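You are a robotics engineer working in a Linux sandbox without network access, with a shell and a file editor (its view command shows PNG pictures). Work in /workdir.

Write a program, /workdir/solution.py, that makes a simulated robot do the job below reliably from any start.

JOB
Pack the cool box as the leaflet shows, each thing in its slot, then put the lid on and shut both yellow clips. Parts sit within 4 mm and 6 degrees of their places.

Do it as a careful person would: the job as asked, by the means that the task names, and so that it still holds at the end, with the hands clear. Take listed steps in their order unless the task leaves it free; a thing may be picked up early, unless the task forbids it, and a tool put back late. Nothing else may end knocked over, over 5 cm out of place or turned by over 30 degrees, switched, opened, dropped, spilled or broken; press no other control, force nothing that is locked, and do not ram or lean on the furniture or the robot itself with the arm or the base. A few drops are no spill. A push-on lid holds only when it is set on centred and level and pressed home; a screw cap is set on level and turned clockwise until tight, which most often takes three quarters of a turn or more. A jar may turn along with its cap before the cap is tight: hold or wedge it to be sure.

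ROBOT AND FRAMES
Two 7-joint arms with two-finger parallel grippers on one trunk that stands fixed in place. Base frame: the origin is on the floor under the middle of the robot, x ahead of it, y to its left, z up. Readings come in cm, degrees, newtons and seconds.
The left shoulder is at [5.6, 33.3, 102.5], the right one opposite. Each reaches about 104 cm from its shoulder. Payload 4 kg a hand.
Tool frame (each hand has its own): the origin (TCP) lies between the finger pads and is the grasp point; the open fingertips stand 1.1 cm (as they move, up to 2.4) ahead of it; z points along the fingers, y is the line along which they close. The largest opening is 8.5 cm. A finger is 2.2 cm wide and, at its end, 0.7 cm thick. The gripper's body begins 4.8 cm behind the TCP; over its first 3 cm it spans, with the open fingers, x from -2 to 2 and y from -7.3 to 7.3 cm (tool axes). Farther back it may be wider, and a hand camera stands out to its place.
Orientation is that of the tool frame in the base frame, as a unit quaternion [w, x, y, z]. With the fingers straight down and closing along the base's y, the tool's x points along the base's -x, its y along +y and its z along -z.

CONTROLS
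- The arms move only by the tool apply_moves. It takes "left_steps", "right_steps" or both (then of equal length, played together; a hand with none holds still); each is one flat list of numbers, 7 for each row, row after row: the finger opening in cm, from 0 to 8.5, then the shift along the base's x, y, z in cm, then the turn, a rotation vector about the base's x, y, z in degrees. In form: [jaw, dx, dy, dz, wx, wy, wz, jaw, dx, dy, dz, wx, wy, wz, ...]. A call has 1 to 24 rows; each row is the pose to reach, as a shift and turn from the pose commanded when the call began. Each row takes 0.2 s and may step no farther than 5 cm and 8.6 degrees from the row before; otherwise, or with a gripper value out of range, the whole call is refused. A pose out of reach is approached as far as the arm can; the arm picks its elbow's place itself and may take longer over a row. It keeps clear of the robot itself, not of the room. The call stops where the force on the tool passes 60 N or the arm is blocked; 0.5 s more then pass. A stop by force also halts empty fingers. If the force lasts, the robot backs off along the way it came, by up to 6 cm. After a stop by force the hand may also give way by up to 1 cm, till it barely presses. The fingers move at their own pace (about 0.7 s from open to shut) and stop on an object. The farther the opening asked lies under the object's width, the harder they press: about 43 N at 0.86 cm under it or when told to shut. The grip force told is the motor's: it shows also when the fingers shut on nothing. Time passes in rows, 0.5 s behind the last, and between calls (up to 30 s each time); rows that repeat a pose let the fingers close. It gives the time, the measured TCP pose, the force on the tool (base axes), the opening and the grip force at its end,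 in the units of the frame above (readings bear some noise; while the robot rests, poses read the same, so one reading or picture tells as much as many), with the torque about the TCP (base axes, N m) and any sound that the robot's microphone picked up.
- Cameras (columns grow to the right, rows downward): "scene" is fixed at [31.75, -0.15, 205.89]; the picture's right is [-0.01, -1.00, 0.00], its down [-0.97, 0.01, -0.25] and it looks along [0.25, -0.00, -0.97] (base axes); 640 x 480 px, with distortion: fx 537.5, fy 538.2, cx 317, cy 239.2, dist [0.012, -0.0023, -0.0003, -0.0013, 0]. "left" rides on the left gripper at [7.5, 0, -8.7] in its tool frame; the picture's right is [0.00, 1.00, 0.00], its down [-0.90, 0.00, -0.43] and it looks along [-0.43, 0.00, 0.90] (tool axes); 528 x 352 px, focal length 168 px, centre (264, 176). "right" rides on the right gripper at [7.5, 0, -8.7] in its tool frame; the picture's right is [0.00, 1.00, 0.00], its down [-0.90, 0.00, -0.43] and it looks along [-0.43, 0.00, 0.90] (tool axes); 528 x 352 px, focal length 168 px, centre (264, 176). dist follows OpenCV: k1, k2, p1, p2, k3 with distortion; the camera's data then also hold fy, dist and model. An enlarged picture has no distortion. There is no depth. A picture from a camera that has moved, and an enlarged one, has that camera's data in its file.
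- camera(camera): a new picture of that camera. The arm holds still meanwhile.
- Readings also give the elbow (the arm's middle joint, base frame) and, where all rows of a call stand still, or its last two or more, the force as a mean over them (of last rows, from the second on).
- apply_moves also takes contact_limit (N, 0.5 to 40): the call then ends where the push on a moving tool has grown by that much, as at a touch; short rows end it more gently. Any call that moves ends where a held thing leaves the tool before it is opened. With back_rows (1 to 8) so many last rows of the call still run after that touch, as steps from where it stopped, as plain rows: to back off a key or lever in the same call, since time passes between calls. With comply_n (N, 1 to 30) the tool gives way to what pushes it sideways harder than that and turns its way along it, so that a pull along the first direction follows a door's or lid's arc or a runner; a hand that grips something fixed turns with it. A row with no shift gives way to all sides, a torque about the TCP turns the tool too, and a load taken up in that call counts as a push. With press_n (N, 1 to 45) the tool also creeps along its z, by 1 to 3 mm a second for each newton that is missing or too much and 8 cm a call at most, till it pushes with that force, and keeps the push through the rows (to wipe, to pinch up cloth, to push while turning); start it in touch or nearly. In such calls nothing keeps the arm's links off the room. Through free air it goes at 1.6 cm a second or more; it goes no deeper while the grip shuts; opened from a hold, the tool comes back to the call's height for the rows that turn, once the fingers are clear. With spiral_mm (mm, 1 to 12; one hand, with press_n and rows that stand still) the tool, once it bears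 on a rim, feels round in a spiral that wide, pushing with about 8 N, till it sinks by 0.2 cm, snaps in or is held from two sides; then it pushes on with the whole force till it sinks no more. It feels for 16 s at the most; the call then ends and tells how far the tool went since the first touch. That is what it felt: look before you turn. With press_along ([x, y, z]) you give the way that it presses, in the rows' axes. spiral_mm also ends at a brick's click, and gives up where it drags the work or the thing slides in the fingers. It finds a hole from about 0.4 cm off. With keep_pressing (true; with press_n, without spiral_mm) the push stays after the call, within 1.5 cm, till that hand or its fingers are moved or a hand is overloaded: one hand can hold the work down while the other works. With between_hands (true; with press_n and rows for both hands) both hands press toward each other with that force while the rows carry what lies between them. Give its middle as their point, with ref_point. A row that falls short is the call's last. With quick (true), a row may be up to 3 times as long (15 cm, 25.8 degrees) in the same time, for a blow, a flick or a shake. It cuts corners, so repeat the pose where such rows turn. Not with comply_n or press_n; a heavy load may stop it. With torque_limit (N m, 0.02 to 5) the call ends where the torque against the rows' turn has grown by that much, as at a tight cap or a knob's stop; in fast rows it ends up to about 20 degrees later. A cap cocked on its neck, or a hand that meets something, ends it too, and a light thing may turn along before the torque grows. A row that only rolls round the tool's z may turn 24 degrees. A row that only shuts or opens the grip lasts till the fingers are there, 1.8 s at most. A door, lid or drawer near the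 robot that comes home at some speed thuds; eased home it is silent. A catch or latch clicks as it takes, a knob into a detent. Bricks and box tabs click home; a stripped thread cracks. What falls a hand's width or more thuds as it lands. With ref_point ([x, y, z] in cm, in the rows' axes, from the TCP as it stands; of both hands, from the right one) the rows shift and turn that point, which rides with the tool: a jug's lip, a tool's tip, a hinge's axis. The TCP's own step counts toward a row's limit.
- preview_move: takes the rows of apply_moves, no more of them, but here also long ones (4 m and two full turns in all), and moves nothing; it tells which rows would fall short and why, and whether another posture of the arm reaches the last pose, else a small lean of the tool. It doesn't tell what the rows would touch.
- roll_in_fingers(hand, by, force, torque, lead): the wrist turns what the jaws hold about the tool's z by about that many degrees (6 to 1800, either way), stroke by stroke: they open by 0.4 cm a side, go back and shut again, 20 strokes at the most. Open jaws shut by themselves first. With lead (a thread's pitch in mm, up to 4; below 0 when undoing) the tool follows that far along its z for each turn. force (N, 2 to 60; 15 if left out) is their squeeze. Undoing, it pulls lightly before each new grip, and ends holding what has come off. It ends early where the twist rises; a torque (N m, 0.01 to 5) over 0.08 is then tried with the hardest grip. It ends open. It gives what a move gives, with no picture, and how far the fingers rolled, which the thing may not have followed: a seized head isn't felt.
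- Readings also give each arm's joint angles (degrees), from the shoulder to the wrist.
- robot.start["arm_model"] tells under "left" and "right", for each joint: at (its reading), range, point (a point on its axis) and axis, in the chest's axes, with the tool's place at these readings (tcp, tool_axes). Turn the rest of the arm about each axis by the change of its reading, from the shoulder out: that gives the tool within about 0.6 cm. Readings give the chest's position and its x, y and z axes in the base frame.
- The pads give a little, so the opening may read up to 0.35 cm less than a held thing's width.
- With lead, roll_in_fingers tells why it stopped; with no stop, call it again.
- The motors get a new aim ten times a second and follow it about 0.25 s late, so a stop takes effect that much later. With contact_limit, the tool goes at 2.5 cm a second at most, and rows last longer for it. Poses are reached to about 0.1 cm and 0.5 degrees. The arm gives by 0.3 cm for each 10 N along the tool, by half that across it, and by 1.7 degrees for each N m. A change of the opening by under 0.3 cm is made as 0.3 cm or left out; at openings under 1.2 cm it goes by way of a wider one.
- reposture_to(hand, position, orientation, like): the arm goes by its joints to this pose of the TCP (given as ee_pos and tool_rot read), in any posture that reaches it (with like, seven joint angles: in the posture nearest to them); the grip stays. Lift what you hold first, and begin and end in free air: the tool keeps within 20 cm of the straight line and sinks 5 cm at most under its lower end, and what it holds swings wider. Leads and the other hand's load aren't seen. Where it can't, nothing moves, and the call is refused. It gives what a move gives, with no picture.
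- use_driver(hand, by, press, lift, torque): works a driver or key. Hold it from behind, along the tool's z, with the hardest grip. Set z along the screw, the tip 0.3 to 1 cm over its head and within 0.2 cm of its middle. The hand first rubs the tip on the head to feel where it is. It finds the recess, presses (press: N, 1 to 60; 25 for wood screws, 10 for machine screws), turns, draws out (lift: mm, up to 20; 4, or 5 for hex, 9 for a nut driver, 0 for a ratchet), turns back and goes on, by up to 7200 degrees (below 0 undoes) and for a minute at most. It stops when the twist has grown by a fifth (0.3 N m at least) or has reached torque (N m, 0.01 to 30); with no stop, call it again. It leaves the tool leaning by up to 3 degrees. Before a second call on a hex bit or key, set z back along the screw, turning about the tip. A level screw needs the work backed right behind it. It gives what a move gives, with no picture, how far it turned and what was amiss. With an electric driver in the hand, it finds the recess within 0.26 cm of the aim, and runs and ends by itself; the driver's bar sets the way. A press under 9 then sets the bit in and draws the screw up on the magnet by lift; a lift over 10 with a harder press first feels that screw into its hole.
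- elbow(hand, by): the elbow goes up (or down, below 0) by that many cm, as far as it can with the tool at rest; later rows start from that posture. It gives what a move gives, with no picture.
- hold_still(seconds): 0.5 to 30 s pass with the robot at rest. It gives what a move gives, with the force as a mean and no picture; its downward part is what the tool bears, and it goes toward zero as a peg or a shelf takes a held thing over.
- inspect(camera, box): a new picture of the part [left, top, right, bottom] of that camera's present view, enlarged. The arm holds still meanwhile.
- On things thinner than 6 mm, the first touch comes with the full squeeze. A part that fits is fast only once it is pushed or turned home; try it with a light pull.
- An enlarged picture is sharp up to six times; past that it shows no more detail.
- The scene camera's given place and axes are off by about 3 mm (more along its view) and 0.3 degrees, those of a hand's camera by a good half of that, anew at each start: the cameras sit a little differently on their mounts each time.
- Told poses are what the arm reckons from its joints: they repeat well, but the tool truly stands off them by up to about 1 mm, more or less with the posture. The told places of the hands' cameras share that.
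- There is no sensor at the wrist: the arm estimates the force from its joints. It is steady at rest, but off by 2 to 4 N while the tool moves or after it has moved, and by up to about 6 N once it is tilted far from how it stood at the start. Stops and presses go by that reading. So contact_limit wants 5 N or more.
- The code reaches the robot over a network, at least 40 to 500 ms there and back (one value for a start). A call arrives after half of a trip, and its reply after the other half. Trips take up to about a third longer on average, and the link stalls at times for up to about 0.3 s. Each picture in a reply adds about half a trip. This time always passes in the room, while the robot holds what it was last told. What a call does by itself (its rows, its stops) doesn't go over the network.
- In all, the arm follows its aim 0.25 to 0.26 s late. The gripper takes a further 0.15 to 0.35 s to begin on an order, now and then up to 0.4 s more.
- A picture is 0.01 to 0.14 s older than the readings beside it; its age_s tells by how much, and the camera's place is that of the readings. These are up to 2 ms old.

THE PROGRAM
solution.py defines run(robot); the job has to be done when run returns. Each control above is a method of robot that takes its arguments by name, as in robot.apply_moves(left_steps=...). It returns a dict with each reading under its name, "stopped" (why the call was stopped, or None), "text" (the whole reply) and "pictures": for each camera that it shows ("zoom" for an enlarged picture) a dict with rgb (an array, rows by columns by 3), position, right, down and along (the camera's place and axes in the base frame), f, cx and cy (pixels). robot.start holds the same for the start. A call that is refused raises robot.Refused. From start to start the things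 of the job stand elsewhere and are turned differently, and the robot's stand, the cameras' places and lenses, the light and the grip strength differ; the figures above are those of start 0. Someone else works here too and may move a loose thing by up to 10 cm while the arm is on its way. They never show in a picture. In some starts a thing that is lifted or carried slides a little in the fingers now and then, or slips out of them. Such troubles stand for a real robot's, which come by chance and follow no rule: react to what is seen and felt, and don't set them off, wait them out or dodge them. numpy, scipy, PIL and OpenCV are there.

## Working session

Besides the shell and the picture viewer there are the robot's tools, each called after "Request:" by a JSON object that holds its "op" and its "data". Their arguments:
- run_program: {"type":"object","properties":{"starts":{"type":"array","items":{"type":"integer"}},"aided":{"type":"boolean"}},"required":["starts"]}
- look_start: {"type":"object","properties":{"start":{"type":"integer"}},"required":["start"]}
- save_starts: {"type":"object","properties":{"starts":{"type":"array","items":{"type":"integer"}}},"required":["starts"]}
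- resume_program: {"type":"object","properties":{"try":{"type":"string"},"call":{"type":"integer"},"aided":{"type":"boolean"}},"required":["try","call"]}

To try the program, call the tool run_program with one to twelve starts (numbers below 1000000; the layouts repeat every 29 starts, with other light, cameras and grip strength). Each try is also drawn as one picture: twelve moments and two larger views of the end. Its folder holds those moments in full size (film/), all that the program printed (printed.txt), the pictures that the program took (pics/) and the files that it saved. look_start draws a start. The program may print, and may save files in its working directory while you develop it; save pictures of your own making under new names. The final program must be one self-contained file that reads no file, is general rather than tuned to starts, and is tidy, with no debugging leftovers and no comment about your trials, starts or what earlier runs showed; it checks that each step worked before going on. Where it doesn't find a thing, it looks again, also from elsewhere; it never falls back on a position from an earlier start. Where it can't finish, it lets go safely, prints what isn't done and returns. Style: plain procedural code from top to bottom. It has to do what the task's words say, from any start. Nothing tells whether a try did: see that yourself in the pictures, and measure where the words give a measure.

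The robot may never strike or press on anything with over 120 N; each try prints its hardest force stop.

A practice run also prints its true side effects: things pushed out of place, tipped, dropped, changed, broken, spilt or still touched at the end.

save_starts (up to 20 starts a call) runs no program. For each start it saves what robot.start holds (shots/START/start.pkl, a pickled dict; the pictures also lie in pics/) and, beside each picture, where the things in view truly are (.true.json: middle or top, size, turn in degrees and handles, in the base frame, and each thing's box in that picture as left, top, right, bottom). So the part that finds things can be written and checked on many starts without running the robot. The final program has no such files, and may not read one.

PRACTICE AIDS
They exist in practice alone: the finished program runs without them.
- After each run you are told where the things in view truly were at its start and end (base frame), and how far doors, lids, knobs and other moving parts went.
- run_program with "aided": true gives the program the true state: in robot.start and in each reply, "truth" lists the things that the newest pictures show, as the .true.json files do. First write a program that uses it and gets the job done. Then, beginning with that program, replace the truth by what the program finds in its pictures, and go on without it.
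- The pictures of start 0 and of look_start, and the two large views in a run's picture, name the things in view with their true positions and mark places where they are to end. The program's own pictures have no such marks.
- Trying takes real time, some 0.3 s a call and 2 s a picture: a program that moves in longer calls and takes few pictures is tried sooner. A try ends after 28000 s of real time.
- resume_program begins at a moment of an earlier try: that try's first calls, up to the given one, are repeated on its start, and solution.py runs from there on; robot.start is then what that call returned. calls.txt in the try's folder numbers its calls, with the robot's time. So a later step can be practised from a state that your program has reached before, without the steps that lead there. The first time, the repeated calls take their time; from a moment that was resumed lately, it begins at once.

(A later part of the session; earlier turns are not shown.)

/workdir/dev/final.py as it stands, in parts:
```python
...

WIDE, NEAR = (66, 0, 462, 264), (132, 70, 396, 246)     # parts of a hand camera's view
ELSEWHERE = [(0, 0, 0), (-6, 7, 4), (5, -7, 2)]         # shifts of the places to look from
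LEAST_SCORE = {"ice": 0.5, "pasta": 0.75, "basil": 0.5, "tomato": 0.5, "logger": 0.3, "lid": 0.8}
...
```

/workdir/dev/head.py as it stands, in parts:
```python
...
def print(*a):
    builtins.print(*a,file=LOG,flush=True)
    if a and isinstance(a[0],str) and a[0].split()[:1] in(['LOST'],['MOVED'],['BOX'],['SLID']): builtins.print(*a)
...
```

```bash
cd /workdir/dev; python - <<'E'
import ast,re
s=open('final.py').read()
s=s.replace('''WIDE, NEAR = (66, 0, 462, 264), (132, 70, 396, 246)     # parts of a hand camera's view
ELSEWHERE = [(0, 0, 0), (-6, 7, 4), (5, -7, 2)]         # shifts of the places to look from''','''AHEAD = (66, 0, 462, 264)                           # the part of a hand camera's view before the fingers
ELSEWHERE = [(0, 0, 0), (-6, 7, 4), (5, -7, 2)]     # shifts of the places to look from''').replace('WIDE','AHEAD')
s=re.sub(r'(# -{20,} .*)\n\n\n+',r'\1\n\n',s)
open('final.py','w').write(s)
t=ast.parse(s)
loads={n.id for n in ast.walk(t) if isinstance(n,ast.Name) and isinstance(n.ctx,ast.Load)}
import builtins
top=set()
for n in t.body:
    if isinstance(n,(ast.FunctionDef,ast.ClassDef)): top.add(n.name)
    elif isinstance(n,ast.Assign): top|={m.id for x in n.targets for m in ast.walk(x) if isinstance(m,ast.Name)}
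    elif isinstance(n,(ast.Import,ast.ImportFrom)): top|={a.asname or a.name for a in n.names}
print('unused top',top-loads)
for f in t.body:
    if isinstance(f,ast.FunctionDef):
        st={n.id for n in ast.walk(f) if isinstance(n,ast.Name) and isinstance(n.ctx,ast.Store)}|{a.arg for a in ast.walk(f) if isinstance(a,ast.arg)}|{g.name for g in ast.walk(f) if isinstance(g,(ast.FunctionDef,ast.ExceptHandler)) and g is not f and g.name}
        ld={n.id for n in ast.walk(f) if isinstance(n,ast.Name) and isinstance(n.ctx,ast.Load)}
        u=st-ld-{'_'}; und=ld-st-top-set(dir(builtins))
        if u or und: print(f.name,'unused',u,'undefined',und)
print(re.findall(r'\n{4,}',s), max(map(len,s.split('\n'))), s.count('\n'))
E
sed -n '600,1100p' final.py
```

```text
unused top {'run'}
[] 110 1096
    return pose


# ---------------------------------------------------------------- gripping and carrying

def grip_on(kind, pitch):
    """The tool's pose in the frame of the thing that it grips."""
    (_, width, height), (ahead, depth, _) = SIZES[kind], GRIPS[kind]
    return tool((ahead, 0, height / 2 - depth), 0, pitch) @ frame((0, 0, -tip(width)))


def blocks_of(things):
    """The things, the box and its open clips as upright blocks: pose, length, width, height of the top."""
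    return ([(pose, *SIZES[kind][:2], TABLE + SIZES[kind][2]) for kind, pose in things]
            + [(now["box"], *block) for block in [(26.4, 30.2, RIM), (7, 35, 86.2), (6, 41.4, 84.9)]])


def clearance(points, blocks):
    """How far the points stay from the blocks."""
    return min(np.column_stack([np.abs(carry(inverse(pose), points)[:, :2]) - (length / 2, width / 2),
                                points[:, 2] - top]).max(1).min() for pose, length, width, top in blocks)


def room(kind, goal, others):
    """How far the left hand, opened for this kind of thing, stays from the others at goal."""
    if not in_reach("left", goal):
        return -9
    corners = np.array(hand_parts(SIZES[kind][1] + 1.3))
    points = np.linspace(corners[:, None], corners[:, :, None], 7)[:4].reshape(-1, 3)
    return clearance(carry(goal, points), blocks_of(others))


def reachable(pose, height):
    """Whether the left arm has a posture for this pose, and for the one at this height above it."""
    return all(posture_for("left", at_height(pose, z)) is not None for z in (pose[2, 3], height))


def choose_grip(wanted, others, slot):
    """The wanted thing that the left hand gets at best: kind, pose, cost, grip and the other things."""
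    options = []
    for index, (kind, pose) in enumerate(wanted):
        rest, grips = wanted[:index] + wanted[index + 1:] + others, grips_for(kind, slot)
        turns = [0] if kind in LYING else [0, 180]
        for heading in range(-85, 66, 15) if kind in JARS else heading_of(pose) + turns:
            thing = upright(*pose[:3, 3], heading)
            for cost, grip in grips:
                gap = room(kind, thing @ grip, rest)
                if gap > -0.4:
                    cost_here = cost + 0.002 * abs(heading_of(thing) + 25) - min(4 * gap, gap, 1)
                    options.append((cost_here, kind, thing, cost, grip, rest))
    for _, kind, thing, cost, grip, rest in sorted(options, key=lambda option: option[0]):
        if reachable(thing @ grip, HIGH):
            return kind, thing, cost, grip, rest
    return None


def body_of(kind, pose):
    """Points all through a thing."""
    return carry(pose, np.mgrid[-0.5:0.5:13j, -0.5:0.5:5j, -0.5:0.5:3j].reshape(3, -1).T * SIZES[kind])


def free_place(kind, origin, grips, others, shunned):
    """A place near origin and far from the shunned points, with room for the thing and these grips on it.

    A fallen logger is stood on its foot there if the first grip comes from its other end.
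    """
    on_foot = kind in LYING and grips[0][0, 2] > 0
    resting = frame((0, 0, TABLE + SIZES[kind][0 if on_foot else 2] / 2), (0, 90 * on_foot, 0))
    options = []
    for place in [upright(x, y, 0, heading) @ resting
                  for x in range(53, 92, 2) for y in range(16, 52, 2) for heading in (0, -90, 90, 180)]:
        body = body_of(kind, place)
        if body[:, 0].min() > 51.5 and body[:, 1].max() < 52 and clearance(body, blocks_of(others)) > 2:
            gaps = [room(kind, place @ grip, others) for grip in grips]
            distance = min([12] + [np.linalg.norm(body - point, axis=1).min() for point in shunned])
            if gaps[0] > 0:
                options.append((0.01 * apart(place, origin) - min(1, *gaps) - 0.2 * distance, place))
    for _, place in sorted(options, key=lambda option: option[0]):
        if reachable(place @ grips[0], LOADED):
            return place
    return None


def holding(hand):
    return hand in now["held"] and reading(hand, "gripper_width") > now["opening"][hand] + 0.12


def held_pose(hand):
    return tool_pose(hand) @ now["held"][hand]["pose"]


def fit_held(hand, picture, guess, slack):
    """Where the held thing shows in the tool frame. A soft pack is as wide as the fingers leave it."""
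    kind = now["held"][hand]["kind"]
    squeeze = np.diag([1, now["held"][hand]["width"] / 5.4 if kind == "pasta" else 1, 1, 1])
    pose, support, _ = fit(kind, tool_pose(hand) @ guess @ squeeze, [picture], slack, 0.8)
    return inverse(tool_pose(hand)) @ pose @ inverse(squeeze), support


def pick(hand, kind, pose, grip, home):
    """Grip the thing seen at pose. home is where to set it down if need be."""
    _, width, height = SIZES[kind]
    over = pose[2, 3] - height / 2 + 15
    travel(hand, at_height(pose @ grip, over + 3))
    set_opening(hand, width + 1.3)
    pose = look_closely(hand, kind, pose, 1.2)
    need(move_exactly(hand, at_height(pose @ grip, over))
         and move_exactly(hand, pose @ grip, 0.5, contact_limit=7),
         f"the fingers were stopped on their way to the {NAMES[kind]}")
    pose = look_closely(hand, kind, pose, 0.4)
    shift = grip @ inverse(tool_pose(hand)) @ pose
    need(np.linalg.norm(shift[:2, 3]) < 0.6, f"the {NAMES[kind]} is not between the fingers")
    set_opening(hand, GRIPS[kind][2])
    gripped = reading(hand, "gripper_width")
    need(GRIPS[kind][2] + 0.12 < gripped < width + 0.2, f"the fingers did not shut on the {NAMES[kind]}")
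    centred = frame((shift[0, 3], grip[1, 3], shift[2, 3]), turn_of(shift) * (0, 1, 0))
    held = now["held"][hand] = {"kind": kind, "home": home, "width": gripped, "pose": inverse(grip) @ centred}
    slack = (0.4, 0.1, 0.5, 0, 2.5 if SIZES[kind][0] > 10 else 1, 0.7)
    held["first seen"] = fit_held(hand, look(hand), held["pose"], slack)[0]
    aside = (inverse(held["pose"]) @ held["first seen"])[1, 3]
    held["pose"] = held["first pose"] = held["pose"] @ frame((0, aside, 0))


def follow_held(hand, picture):
    """Allow for the held thing's sliding down between the fingers."""
    held = now["held"][hand]
    need(holding(hand), f"the {NAMES[held['kind']]} slipped out of the fingers")
    fits = [fit_held(hand, picture, held["first seen"] @ frame((0, 0, -way)), (0.05, 0.1, 1, 0.3, 0.7, 0.7))
            for way in (0, 1, 2)]
    seen, support = max(fits, key=lambda result: result[1])
    slide = (inverse(held["first seen"]) @ seen)[2, 3]
    if support > 0.35:
        held["pose"] = held["first pose"] @ frame((0, 0, slide if slide < -0.3 else 0))


def bring(hand, pose, step=2.5, **limits):
    """Move the held thing to pose. False if it was stopped on the way."""
    arrived = move_exactly(hand, pose @ inverse(now["held"][hand]["pose"]), step, **limits)
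    need(holding(hand), f"the {NAMES[now['held'][hand]['kind']]} slipped out of the fingers")
    return arrived


def carry_over(hand, pose):
    """Lift the held thing to the height of pose and take it across."""
    lifted = bring(hand, at_height(held_pose(hand), pose[2, 3]), 2.0)
    need(lifted, "the held thing could not be lifted")
    if tilt_of(inverse(held_pose(hand)) @ pose) > 45 or not bring(hand, pose):
        rise(hand, LOADED)
        swing(hand, at_height(pose @ inverse(now["held"][hand]["pose"]), LOADED))
        need(bring(hand, pose), "the held thing could not be carried across")


def release(hand):
    width = SIZES[now["held"].pop(hand)["kind"]][1]
    set_opening(hand, width + 0.4)
    rise(hand)


def let_go(hand):
    """Set down what the hand still holds, and go up."""
    if holding(hand):
        held = now["held"][hand]
        try:
            carry_over(hand, at_height(held["home"], CARRY + 2 + SIZES[held["kind"]][2] / 2))
            bring(hand, frame((0, 0, 1.5)) @ held["home"], contact_limit=8)
            bring(hand, frame((0, 0, -0.7)) @ held["home"], 0.3, contact_limit=6)
        except Trouble as trouble:
            print("While setting down:", trouble)
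            if holding(hand):
                down = frame((0, 0, held["home"][2, 3] - 0.7 - held_pose(hand)[2, 3]))
                move(hand, down @ tool_pose(hand), 0.5, contact_limit=6)
    if hand in now["held"]:
        release(hand)
    elif reading(hand, "gripper_width") > now["opening"][hand] + 0.12:
        set_opening(hand, reading(hand, "gripper_width") + 0.8)
    rise(hand)


# ---------------------------------------------------------------- packing

# In the leaflet's order: kind, place in the box, the hand's heading there, the pitches at which
# the hand clears the walls, and the height over the floor at which the walls make it let go.
SLOTS = [("basil", 8.64, -9.2, -30, (50, 55, 45), 0),
         ("tomato", 8.64, -2.2, -15, (45, 50, 40), 0),
         ("basil", 8.64, 4.8, -15, (45, 40, 50), 0),
         ("logger", 8.68, 10.5, 0, (30, 25, 35), 1.8),
         ("ice", -3.58, -10.9, 0, (40, 35, 45), 0.9),
         ("ice", -3.58, 0, 0, (35, 40, 30, 45, 25), 0),
         ("ice", -3.58, 10.9, 0, (35, 30, 40, 25), 0.7),
         ("pasta", -3.68, -5.45, 0, (35, 40, 30), 0),
         ("pasta", -3.68, 5.45, 0, (35, 30, 40, 25), 0)]
# Where a thing stops on its slot's edge, these shifts are tried in turn, each round after a new look.
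# The near wall guides the packs, so they only go toward it. The lightly held pasta soon turns in the fingers.
AROUND = [(0, 0)] + [(-size * np.cos(angle), size * np.sin(angle))
                     for size, angles in [(0.15, (0, 70, 290, 180, 125, 235)), (0.3, range(0, 360, 30))]
                     for angle in np.radians(angles)]
ALONG_WALL = [(0, 0), (-0.2, 0), (-0.15, 0.16), (-0.15, -0.16), (-0.4, 0), (-0.25, 0.3), (-0.25, -0.3)]
ROUNDS = {"ice": [ALONG_WALL[:4], ALONG_WALL], "pasta": [ALONG_WALL[:4]],
          **dict.fromkeys((*JARS, "logger"), [AROUND[:7], AROUND])}


def in_slot(slot, bottom, shift=(0, 0)):
    """A thing's pose over its slot, with its bottom at this height."""
    kind, x, y, heading = slot[:4]
    return now["box"] @ upright(x + shift[0], y + shift[1], bottom + SIZES[kind][2] / 2, heading)


def grips_for(kind, slot):
    """Grips on a thing, as (cost, grip). From a cost of 1 on, a grip does not serve to put it in the slot."""
    if kind in LYING:
        return [(cost + 0.01 * (45 - pitch),
                 frame(turn=(0, 0, end)) @ grip_on(kind, pitch) @ frame(turn=(0, 0, roll)))
                for cost, end in ((1.2, 0), (3, 180))
                for pitch, roll in ((45, 0), (35, 0), (25, 0), (20, 180))]
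    pitches, grips = slot[4], []
    for pitch in {*pitches, 10, 25, 45, 60}:
        for ahead in (0, 1.5, 3, -2) if SIZES[kind][0] > 10 else (0,):
            for aside in (0,) if kind in JARS else (0, 0.45, -0.45):
                grip = frame((ahead, aside, 0)) @ grip_on(kind, pitch)
                fits = (kind == slot[0] and pitch in pitches and 0 <= ahead < 2
                        and in_reach("left", in_slot(slot, FLOOR) @ grip))
                cost = 0.01 * abs(pitch - pitches[0]) + 0.25 * abs(ahead) + 1.1 * abs(aside)
                grips.append((min(cost, 0.99) if fits else cost + 1.2, grip))
    return sorted(grips, key=lambda entry: entry[0])


def aim_at(slot):
    """Hold the thing where the camera sees both it and the box's rim, and measure both."""
    kind, x, y = slot[:3]
    for _ in range(3):
        carry_over("left", in_slot(slot, CARRY, (-4 - x, -y / 2)))
        picture = look("left")
        follow_held("left", picture)
        if follow_box(hidden_by(picture, carry(held_pose("left"), slab(*SIZES[kind][:2], 0, -6, 6, 0)))):
            return
        find_box("left")
    raise Trouble("the cool box is not where it was seen")


def sink(slot, nudge):
    """Lower the held thing, and once more if it is stopped below the slot's edge. True if it is down."""
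    drop = slot[5]
    for _ in range(2):
        bring("left", in_slot(slot, FLOOR + drop - 0.2, nudge), 0.5, contact_limit=8)
        height = held_pose("left")[2, 3] - in_slot(slot, FLOOR)[2, 3]
        if height < max(1.4, drop + 0.3):
            return True
        if height > 3:
            break
    return False


def lower_into(slot):
    """Bring the held thing into the box and down into its slot."""
    kind, x = slot[:2]
    ready, off_wall = 81.2, (-0.6 * np.sign(x), 0)
    for nudges in ROUNDS[kind]:
        aim_at(slot)
        need(bring("left", in_slot(slot, CARRY, off_wall))
             and bring("left", in_slot(slot, ready, off_wall), 0.5, contact_limit=8),
             f"the {NAMES[kind]} was stopped on its way into the box")
        follow_held("left", look("left"))
        for nudge in nudges:
            bring("left", in_slot(slot, ready, nudge))
            if sink(slot, nudge):
                return
            bring("left", at_height(held_pose("left"), in_slot(slot, ready)[2, 3]))
        bring("left", in_slot(slot, ready, off_wall))
    raise Trouble(f"the {NAMES[kind]} does not go into its slot")


def seated(slot):
    """Whether a picture from above shows the thing down in its slot."""
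    kind, x, y = slot[:3]
    for shift in ELSEWHERE[:2]:
        picture = view("left", now["box"] @ camera_at(np.add((x - 5, 0.7 * y, 112), shift), -10, 36))
        if not follow_box(picture):
            picture = find_box("left")
        goal = in_slot(slot, FLOOR)
        pose, support, _ = fit(kind, goal, [picture], (0.4, 0.4, 0.5, 0, 0, 0), 0.6)
        if support > 0.47 and apart(pose, goal) < 1.4:
            return True
    return False


def move_aside(choice, slot, shunned=()):
    """Put the chosen thing down at a freer place. False if there is none."""
    kind, pose, _, grip, rest = choice
    place = free_place(kind, pose, (grip, grips_for(kind, slot)[0][1]), rest, shunned)
    if place is None or shunned and apart(place, pose) < 2:
        return False
    pick("left", kind, pose, grip, place)
    let_go("left")
    return True


def make_room(wanted, others, slot):
    """Move a neighbour away from the wanted thing: the nearest of those that alone keep the hand off."""
    options = []
    for index, other in enumerate(others):
        rest = others[:index] + others[index + 1:]
        freed = choose_grip(wanted, rest, slot)
        shunned = [wanted[0][1][:3, 3]]
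        if freed:
            _, pose, _, grip, _ = freed
            shunned = list(carry(pose @ grip, [(0, 0, 0), (0, 0, -12)]))
        distance = np.linalg.norm(body_of(*other) - shunned[0], axis=1).min()
        options.append((distance + 100 * (freed is None), other, rest, shunned))
    for _, other, rest, shunned in sorted(options, key=lambda option: option[0]):
        choice = choose_grip([other], wanted + rest, slot)
        if choice and move_aside(choice, slot, shunned):
            return True
    return False


def take_for(index):
    """Grip a thing for this slot. Where need be, first stand it up, or move it or a neighbour aside."""
    slot, kinds = SLOTS[index], [later[0] for later in SLOTS[index:]]
    for _ in range(7):
        wanted, others = survey("left", kinds, [(66, 16, 122), (68, 46, 122), (66, 31, 122)])
        choice = choose_grip(wanted, others, slot)
        if choice and choice[2] < 1:
            kind, pose, _, grip, _ = choice
            return pick("left", kind, pose, grip, pose)
        if not (choice and move_aside(choice, slot) or make_room(wanted, others, slot)):
            break
    raise Trouble(f"the hand cannot get at the {NAMES[slot[0]]}")


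def pack(index):
    slot = SLOTS[index]
    if now["again"] and seated(slot):
        return
    take_for(index)
    lower_into(slot)
    release("left")
    need(seated(slot), f"the {NAMES[slot[0]]} is not seen in its slot")


# ---------------------------------------------------------------- the lid and the clips

def on_box(hand, height=LID_HEIGHT):
    """The lid's pose over the box, turned so that this hand grips it from its own side."""
    return now["box"] @ upright(0, 0, height, -90 * SIDE[hand])


def lid_on_box(hand):
    """The lid's pose, or None if it is not seen lying on the box, and the picture."""
    for shift in ELSEWHERE:
        picture = view(hand, now["box"] @ camera_at(np.add((-4, 0, 117), shift), -20 * SIDE[hand], 32))
        pose = search("lid", [picture], lift=RIM - 0.8 - TABLE)[0][1]
        pose = upright(*pose[:3, 3], heading_of(pose) % 180 - 180 * (hand == "left"))
        pose, support, _ = fit("lid", pose, [picture], (1, 1, 0.5, 2, 2, 4), 0.6)
        if support > 0.6 and abs(pose[2, 3] - LID_HEIGHT) < 1.5:
            return pose, picture
    return None, picture


def is_home(lid):
    return lid is not None and tilt_of(lid) < 0.8 and lid[2, 3] < LID_HEIGHT + 0.3


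def check_lid(hand):
    """See that the lid is level and down, and take the box's place from it. Gives the picture."""
    lid, picture = lid_on_box(hand)
    need(is_home(lid), "the lid is not seen seated")
    now["box"] = upright(*lid[:2, 3], 0, heading_of(lid) + 90 * SIDE[hand])
    return picture


def fetch_lid():
    """Take the lid from the table with the right hand and lift it clear of the box's side."""
    find_box("right")
    pose = survey("right", ["lid"], [(66, -38, 122)])[0][0][1]
    pose = upright(*pose[:3, 3], (heading_of(pose) + 90) % 180 - 90)
    need(follow_box(view("right", now["box"] @ camera_at((0, -4, 110), 90, 40))),
         "the cool box is not where it was seen")
    away = frame(now["box"][:3, :3] @ (0, -3, 0))
    pick("right", "lid", pose, grip_on("lid", 40), away @ pose)
    need(bring("right", frame((0, 0, 2)) @ held_pose("right"), 1.0)
         and bring("right", away @ held_pose("right"), 1.0), "the lid could not be lifted")


def stretch(hand):
    """How far the arm has to reach to hold the lid over the box."""
    return np.linalg.norm(from_shoulder(hand, on_box(hand, LID_HEIGHT + 4) @ grip_on("lid", 40)))


def carry_lid():
    """Hold the lid over the box, as near to its middle as the right arm reaches."""
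    goal = drawn_back("right", on_box("right") @ grip_on("lid", 40), max(0, stretch("right") - 72.6))
    goal = goal @ inverse(grip_on("lid", 40))
    carry_over("right", at_height(goal, LID_HEIGHT + 4))
    follow_held("right", look("right"))
    bring("right", at_height(goal, LID_HEIGHT + 2), 1.0, contact_limit=8)
    return goal


def slide_lid(hand, lid):
    """Grip the lid where it rests on the rim. If it leans, slide it till its low side meets the walls."""
    pick(hand, "askew lid", lid, grip_on("lid", 40), lid)
    if tilt_of(lid) < 0.8:
        bring(hand, on_box(hand, held_pose(hand)[2, 3] + 0.5), 1.0, contact_limit=8)
        return on_box(hand)
    squared = frame(turn=(0, 0, heading_of(inverse(held_pose(hand)) @ on_box(hand))))
    bring(hand, frame((0, 0, 0.1)) @ held_pose(hand) @ squared, contact_limit=8)
    for axis in now["box"][:3, :2].T:
        lean = axis @ lid[:3, 2]
        if abs(lean) > 0.008:
            way = np.sign(lean) * axis
            bring(hand, frame((apart(lid, on_box(hand)) + 1) * way) @ held_pose(hand), 0.15, contact_limit=6)
            bring(hand, frame(-0.15 * way) @ held_pose(hand))
    return upright(*held_pose(hand)[:3, 3], heading_of(held_pose(hand)))


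def press_lid(hand, goal):
    """Set the held lid down level under goal, press it home and let go."""
    bring(hand, at_height(goal, LID_HEIGHT - 1), 0.3, contact_limit=8)
    need(held_pose(hand)[2, 3] < LID_HEIGHT + 1.6, "the lid was stopped above the box")
    bring(hand, frame((0, 0, -1.5)) @ held_pose(hand), 0.3, contact_limit=20)
    bring(hand, frame((0, 0, 0.3)) @ held_pose(hand))
    release(hand)


def put_lid_on():
    hand = min(SIDE, key=stretch)
    lid = lid_on_box(hand)[0] if now["again"] else None
    if lid is None:
        hand = "right"
        fetch_lid()
        press_lid(hand, carry_lid())
    elif not is_home(lid):
        press_lid(hand, slide_lid(hand, lid))
    check_lid(hand)


def shut_clip(hand):
    """Swing the clip up with the shut fingers' upper corner and push it over the lid's edge."""
    check_lid(hand)
    side = SIDE[hand]
    heading = -side * np.clip(74 + side * heading_of(now["box"]), 50, 70)

    def corner_at(out, height):
        return now["box"] @ tool((0, side * out, height), heading, 60) @ frame((-1.1, 0, -tip(0)))

    travel(hand, corner_at(24, 103))
    set_opening(hand, 0)
    need(move(hand, corner_at(24, 90)) and move(hand, corner_at(24, 80.5), 0.5, contact_limit=8)
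         and move_exactly(hand, corner_at(18.6, 80.5), 0.5, contact_limit=8),
         "the fingers did not get under the clip")
    now["clicked"] = False
    arc = [corner_at(15.6 + 4.1 * np.sin(a) + 0.3 * np.cos(a), 85.6 + 4.1 * np.cos(a) - 0.3 * np.sin(a))
           for a in np.radians(np.linspace(130, 12, 16))]
    if play(hand, [np.r_[pose[:3, 3] - tool_pose(hand)[:3, 3], 0, 0, 0] for pose in arc], contact_limit=12):
        move(hand, corner_at(15.6, 89.7), 0.15, contact_limit=6)
    move(hand, frame(now["box"][:3, :3] @ (0, 5 * side, 0)) @ tool_pose(hand), 1.5)
    need(now["clicked"] or now["again"], f"the {hand} clip did not click")
    picture = check_lid(hand)
    hook = project(picture, carry(now["box"], [(x, side * 14.55, 90.2) for x in (-1.5, 0, 1.5)]))
    need(sample(likeness(picture, "yellow"), hook).mean() > 0.5,
         f"the {hand} clip is not seen over the lid's edge")


# ---------------------------------------------------------------- the job

def attempt(step, *arguments, tries=5):
    """Do a step; after a trouble let go and begin it again."""
    for count in range(tries):
        now["again"] = count > 0
        try:
            step(*arguments)
            return True
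        except (Trouble, now["robot"].Refused) as trouble:
            print("Trouble:", trouble)
            for hand in SIDE:
                let_go(hand)
    return False


def run(robot):
    now.clear()
    now.update(robot=robot, readings=robot.start, opening={"left": 8.5, "right": 8.5}, held={}, balance={},
               mount={"left": np.eye(4), "right": np.eye(4)})
    steps = [("measure the cool box with the left camera", calibrate, "left")]
    steps += [(f"pack slot {index + 1} ({NAMES[slot[0]]})", pack, index) for index, slot in enumerate(SLOTS)]
    steps += [("measure the cool box with the right camera", calibrate, "right"),
              ("put the lid on", put_lid_on),
              ("shut the right clip", shut_clip, "right"),
              ("shut the left clip", shut_clip, "left")]
    while steps and attempt(*steps[0][1:]):
        steps.pop(0)
    for hand in SIDE:
        attempt(park, hand, tries=2)
    if steps:
        print("Not done:", ", ".join(step[0] for step in steps))
    else:
        print("The cool box is packed and shut.")
```

```bash
cd /workdir; cp dev/final.py solution.py; cp dev/final.py dev/final_033.py
```

```text
(no output)
```

Request:
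{"op": "run_program", "data": {"starts": [297,298]}}

```text
start 297: the program ran to its end; ended at 841 s after 486 calls; force stops 0; side effects: none; picture: runs/033_start297/film.png
truly, at the start (base frame, cm): cool box middle [67.0, -3.6, 81.0], turned -102.0 degrees; ice pack middle [81.1, 19.2, 79.5], turned -85.0 degrees; ice pack middle [77.6, 44.6, 79.5], turned -84.0 degrees; ice pack middle [63.1, 27.4, 79.5], turned -1.0 degrees; tortelloni pack middle [78.9, 28.6, 79.5], turned -81.0 degrees; tortelloni pack middle [75.9, 38.1, 79.5], turned -88.0 degrees; basil pesto jar middle [56.4, 20.3, 78.0], turned -80.0 degrees; tomato pesto jar middle [53.7, 30.2, 78.0], turned -83.0 degrees; basil pesto jar middle [54.8, 41.1, 78.0], turned -76.0 degrees; temperature logger middle [61.5, 39.3, 78.4], turned 179.0 degrees; cool box lid middle [68.3, -40.5, 77.2], turned 12.0 degrees; cool box right clip middle [63.1, -21.3, 84.6], turned to 115.0 degrees (shut 0.0, open 115.0); cool box left clip middle [70.9, 14.1, 84.6], turned to 115.0 degrees (shut 0.0, open 115.0)
truly, at the end (base frame, cm): cool box middle [67.0, -3.6, 81.0], turned -102.0 degrees; ice pack middle [61.4, -13.6, 81.3], turned -103.0 degrees; ice pack middle [65.9, 7.7, 81.3], turned -102.0 degrees; ice pack middle [63.5, -2.9, 81.3], turned 78.0 degrees; tortelloni pack middle [64.7, 2.4, 81.3], turned 80.0 degrees; tortelloni pack middle [62.4, -8.2, 81.3], turned 80.0 degrees; basil pesto jar middle [76.4, -0.9, 79.8], turned -83.0 degrees; tomato pesto jar middle [75.1, -7.6, 79.8], turned -71.0 degrees; basil pesto jar middle [73.6, -14.5, 79.8], turned -92.0 degrees; temperature logger middle [77.7, 4.7, 80.2], turned -102.0 degrees; cool box lid middle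 [67.0, -3.5, 90.4], turned 78.0 degrees; cool box right clip middle [63.7, -18.7, 88.3], turned to -0.0 degrees (shut 0.0, open 115.0)
truly, parts that move: cool box right clip turns from 0 (shut) to 115 (open) degrees: 115 at the start, -0 to 115 on the way, -0 at the end; cool box left clip turns from 0 (shut) to 115 (open) degrees: 115 at the start, -0 to 115 on the way, -0 at the end
The cool box is packed and shut.

start 298: the program ran to its end; ended at 936 s after 472 calls; force stops 0; side effects: none; picture: runs/033_start298/film.png
truly, at the start (base frame, cm): cool box middle [67.0, -4.7, 81.0], turned -101.0 degrees; ice pack middle [75.2, 20.6, 79.5], turned -105.0 degrees; ice pack middle [77.1, 48.8, 79.5], turned -122.0 degrees; ice pack middle [63.1, 25.1, 79.5], turned -2.0 degrees; tortelloni pack middle [74.5, 28.6, 79.5], turned -92.0 degrees; tortelloni pack middle [86.7, 37.2, 79.5], turned -80.0 degrees; basil pesto jar middle [54.5, 21.3, 78.0], turned -92.0 degrees; tomato pesto jar middle [56.9, 29.5, 78.0], turned -106.0 degrees; basil pesto jar middle [57.4, 41.7, 78.0], turned -92.0 degrees; temperature logger middle [75.3, 38.3, 78.4], turned -158.0 degrees; cool box lid middle [69.5, -39.3, 77.2], turned 3.0 degrees; cool box right clip middle [63.5, -22.5, 84.6], turned to 115.0 degrees (shut 0.0, open 115.0); cool box left clip middle [70.4, 13.1, 84.6], turned to 115.0 degrees (shut 0.0, open 115.0)
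truly, at the end (base frame, cm): cool box middle [67.0, -4.7, 81.0], turned -101.0 degrees; ice pack middle [63.4, -4.0, 81.3], turned -101.0 degrees; ice pack middle [61.3, -14.7, 81.3], turned -101.0 degrees; ice pack middle [65.6, 6.7, 81.3], turned 79.0 degrees; tortelloni pack middle [62.4, -9.3, 81.3], turned 72.0 degrees; tortelloni pack middle [64.5, 1.5, 81.3], turned 72.0 degrees; basil pesto jar middle [76.3, -1.5, 79.8], turned -78.0 degrees; tomato pesto jar middle [75.1, -8.4, 79.8], turned -107.0 degrees; basil pesto jar middle [73.6, -15.3, 79.8], turned -108.0 degrees; temperature logger middle [77.4, 4.0, 80.2], turned -101.0 degrees; cool box lid middle [67.1, -4.6, 90.4], turned 79.0 degrees; cool box right clip middle [64.0, -19.8, 88.3], turned to -0.0 degrees (shut 0.0, open 115.0)
truly, parts that move: cool box right clip turns from 0 (shut) to 115 (open) degrees: 115 at the start, -0 to 115 on the way, -0 at the end; cool box left clip turns from 0 (shut) to 115 (open) degrees: 115 at the start, -0 to 115 on the way, -0 at the end
The cool box is packed and shut.
```

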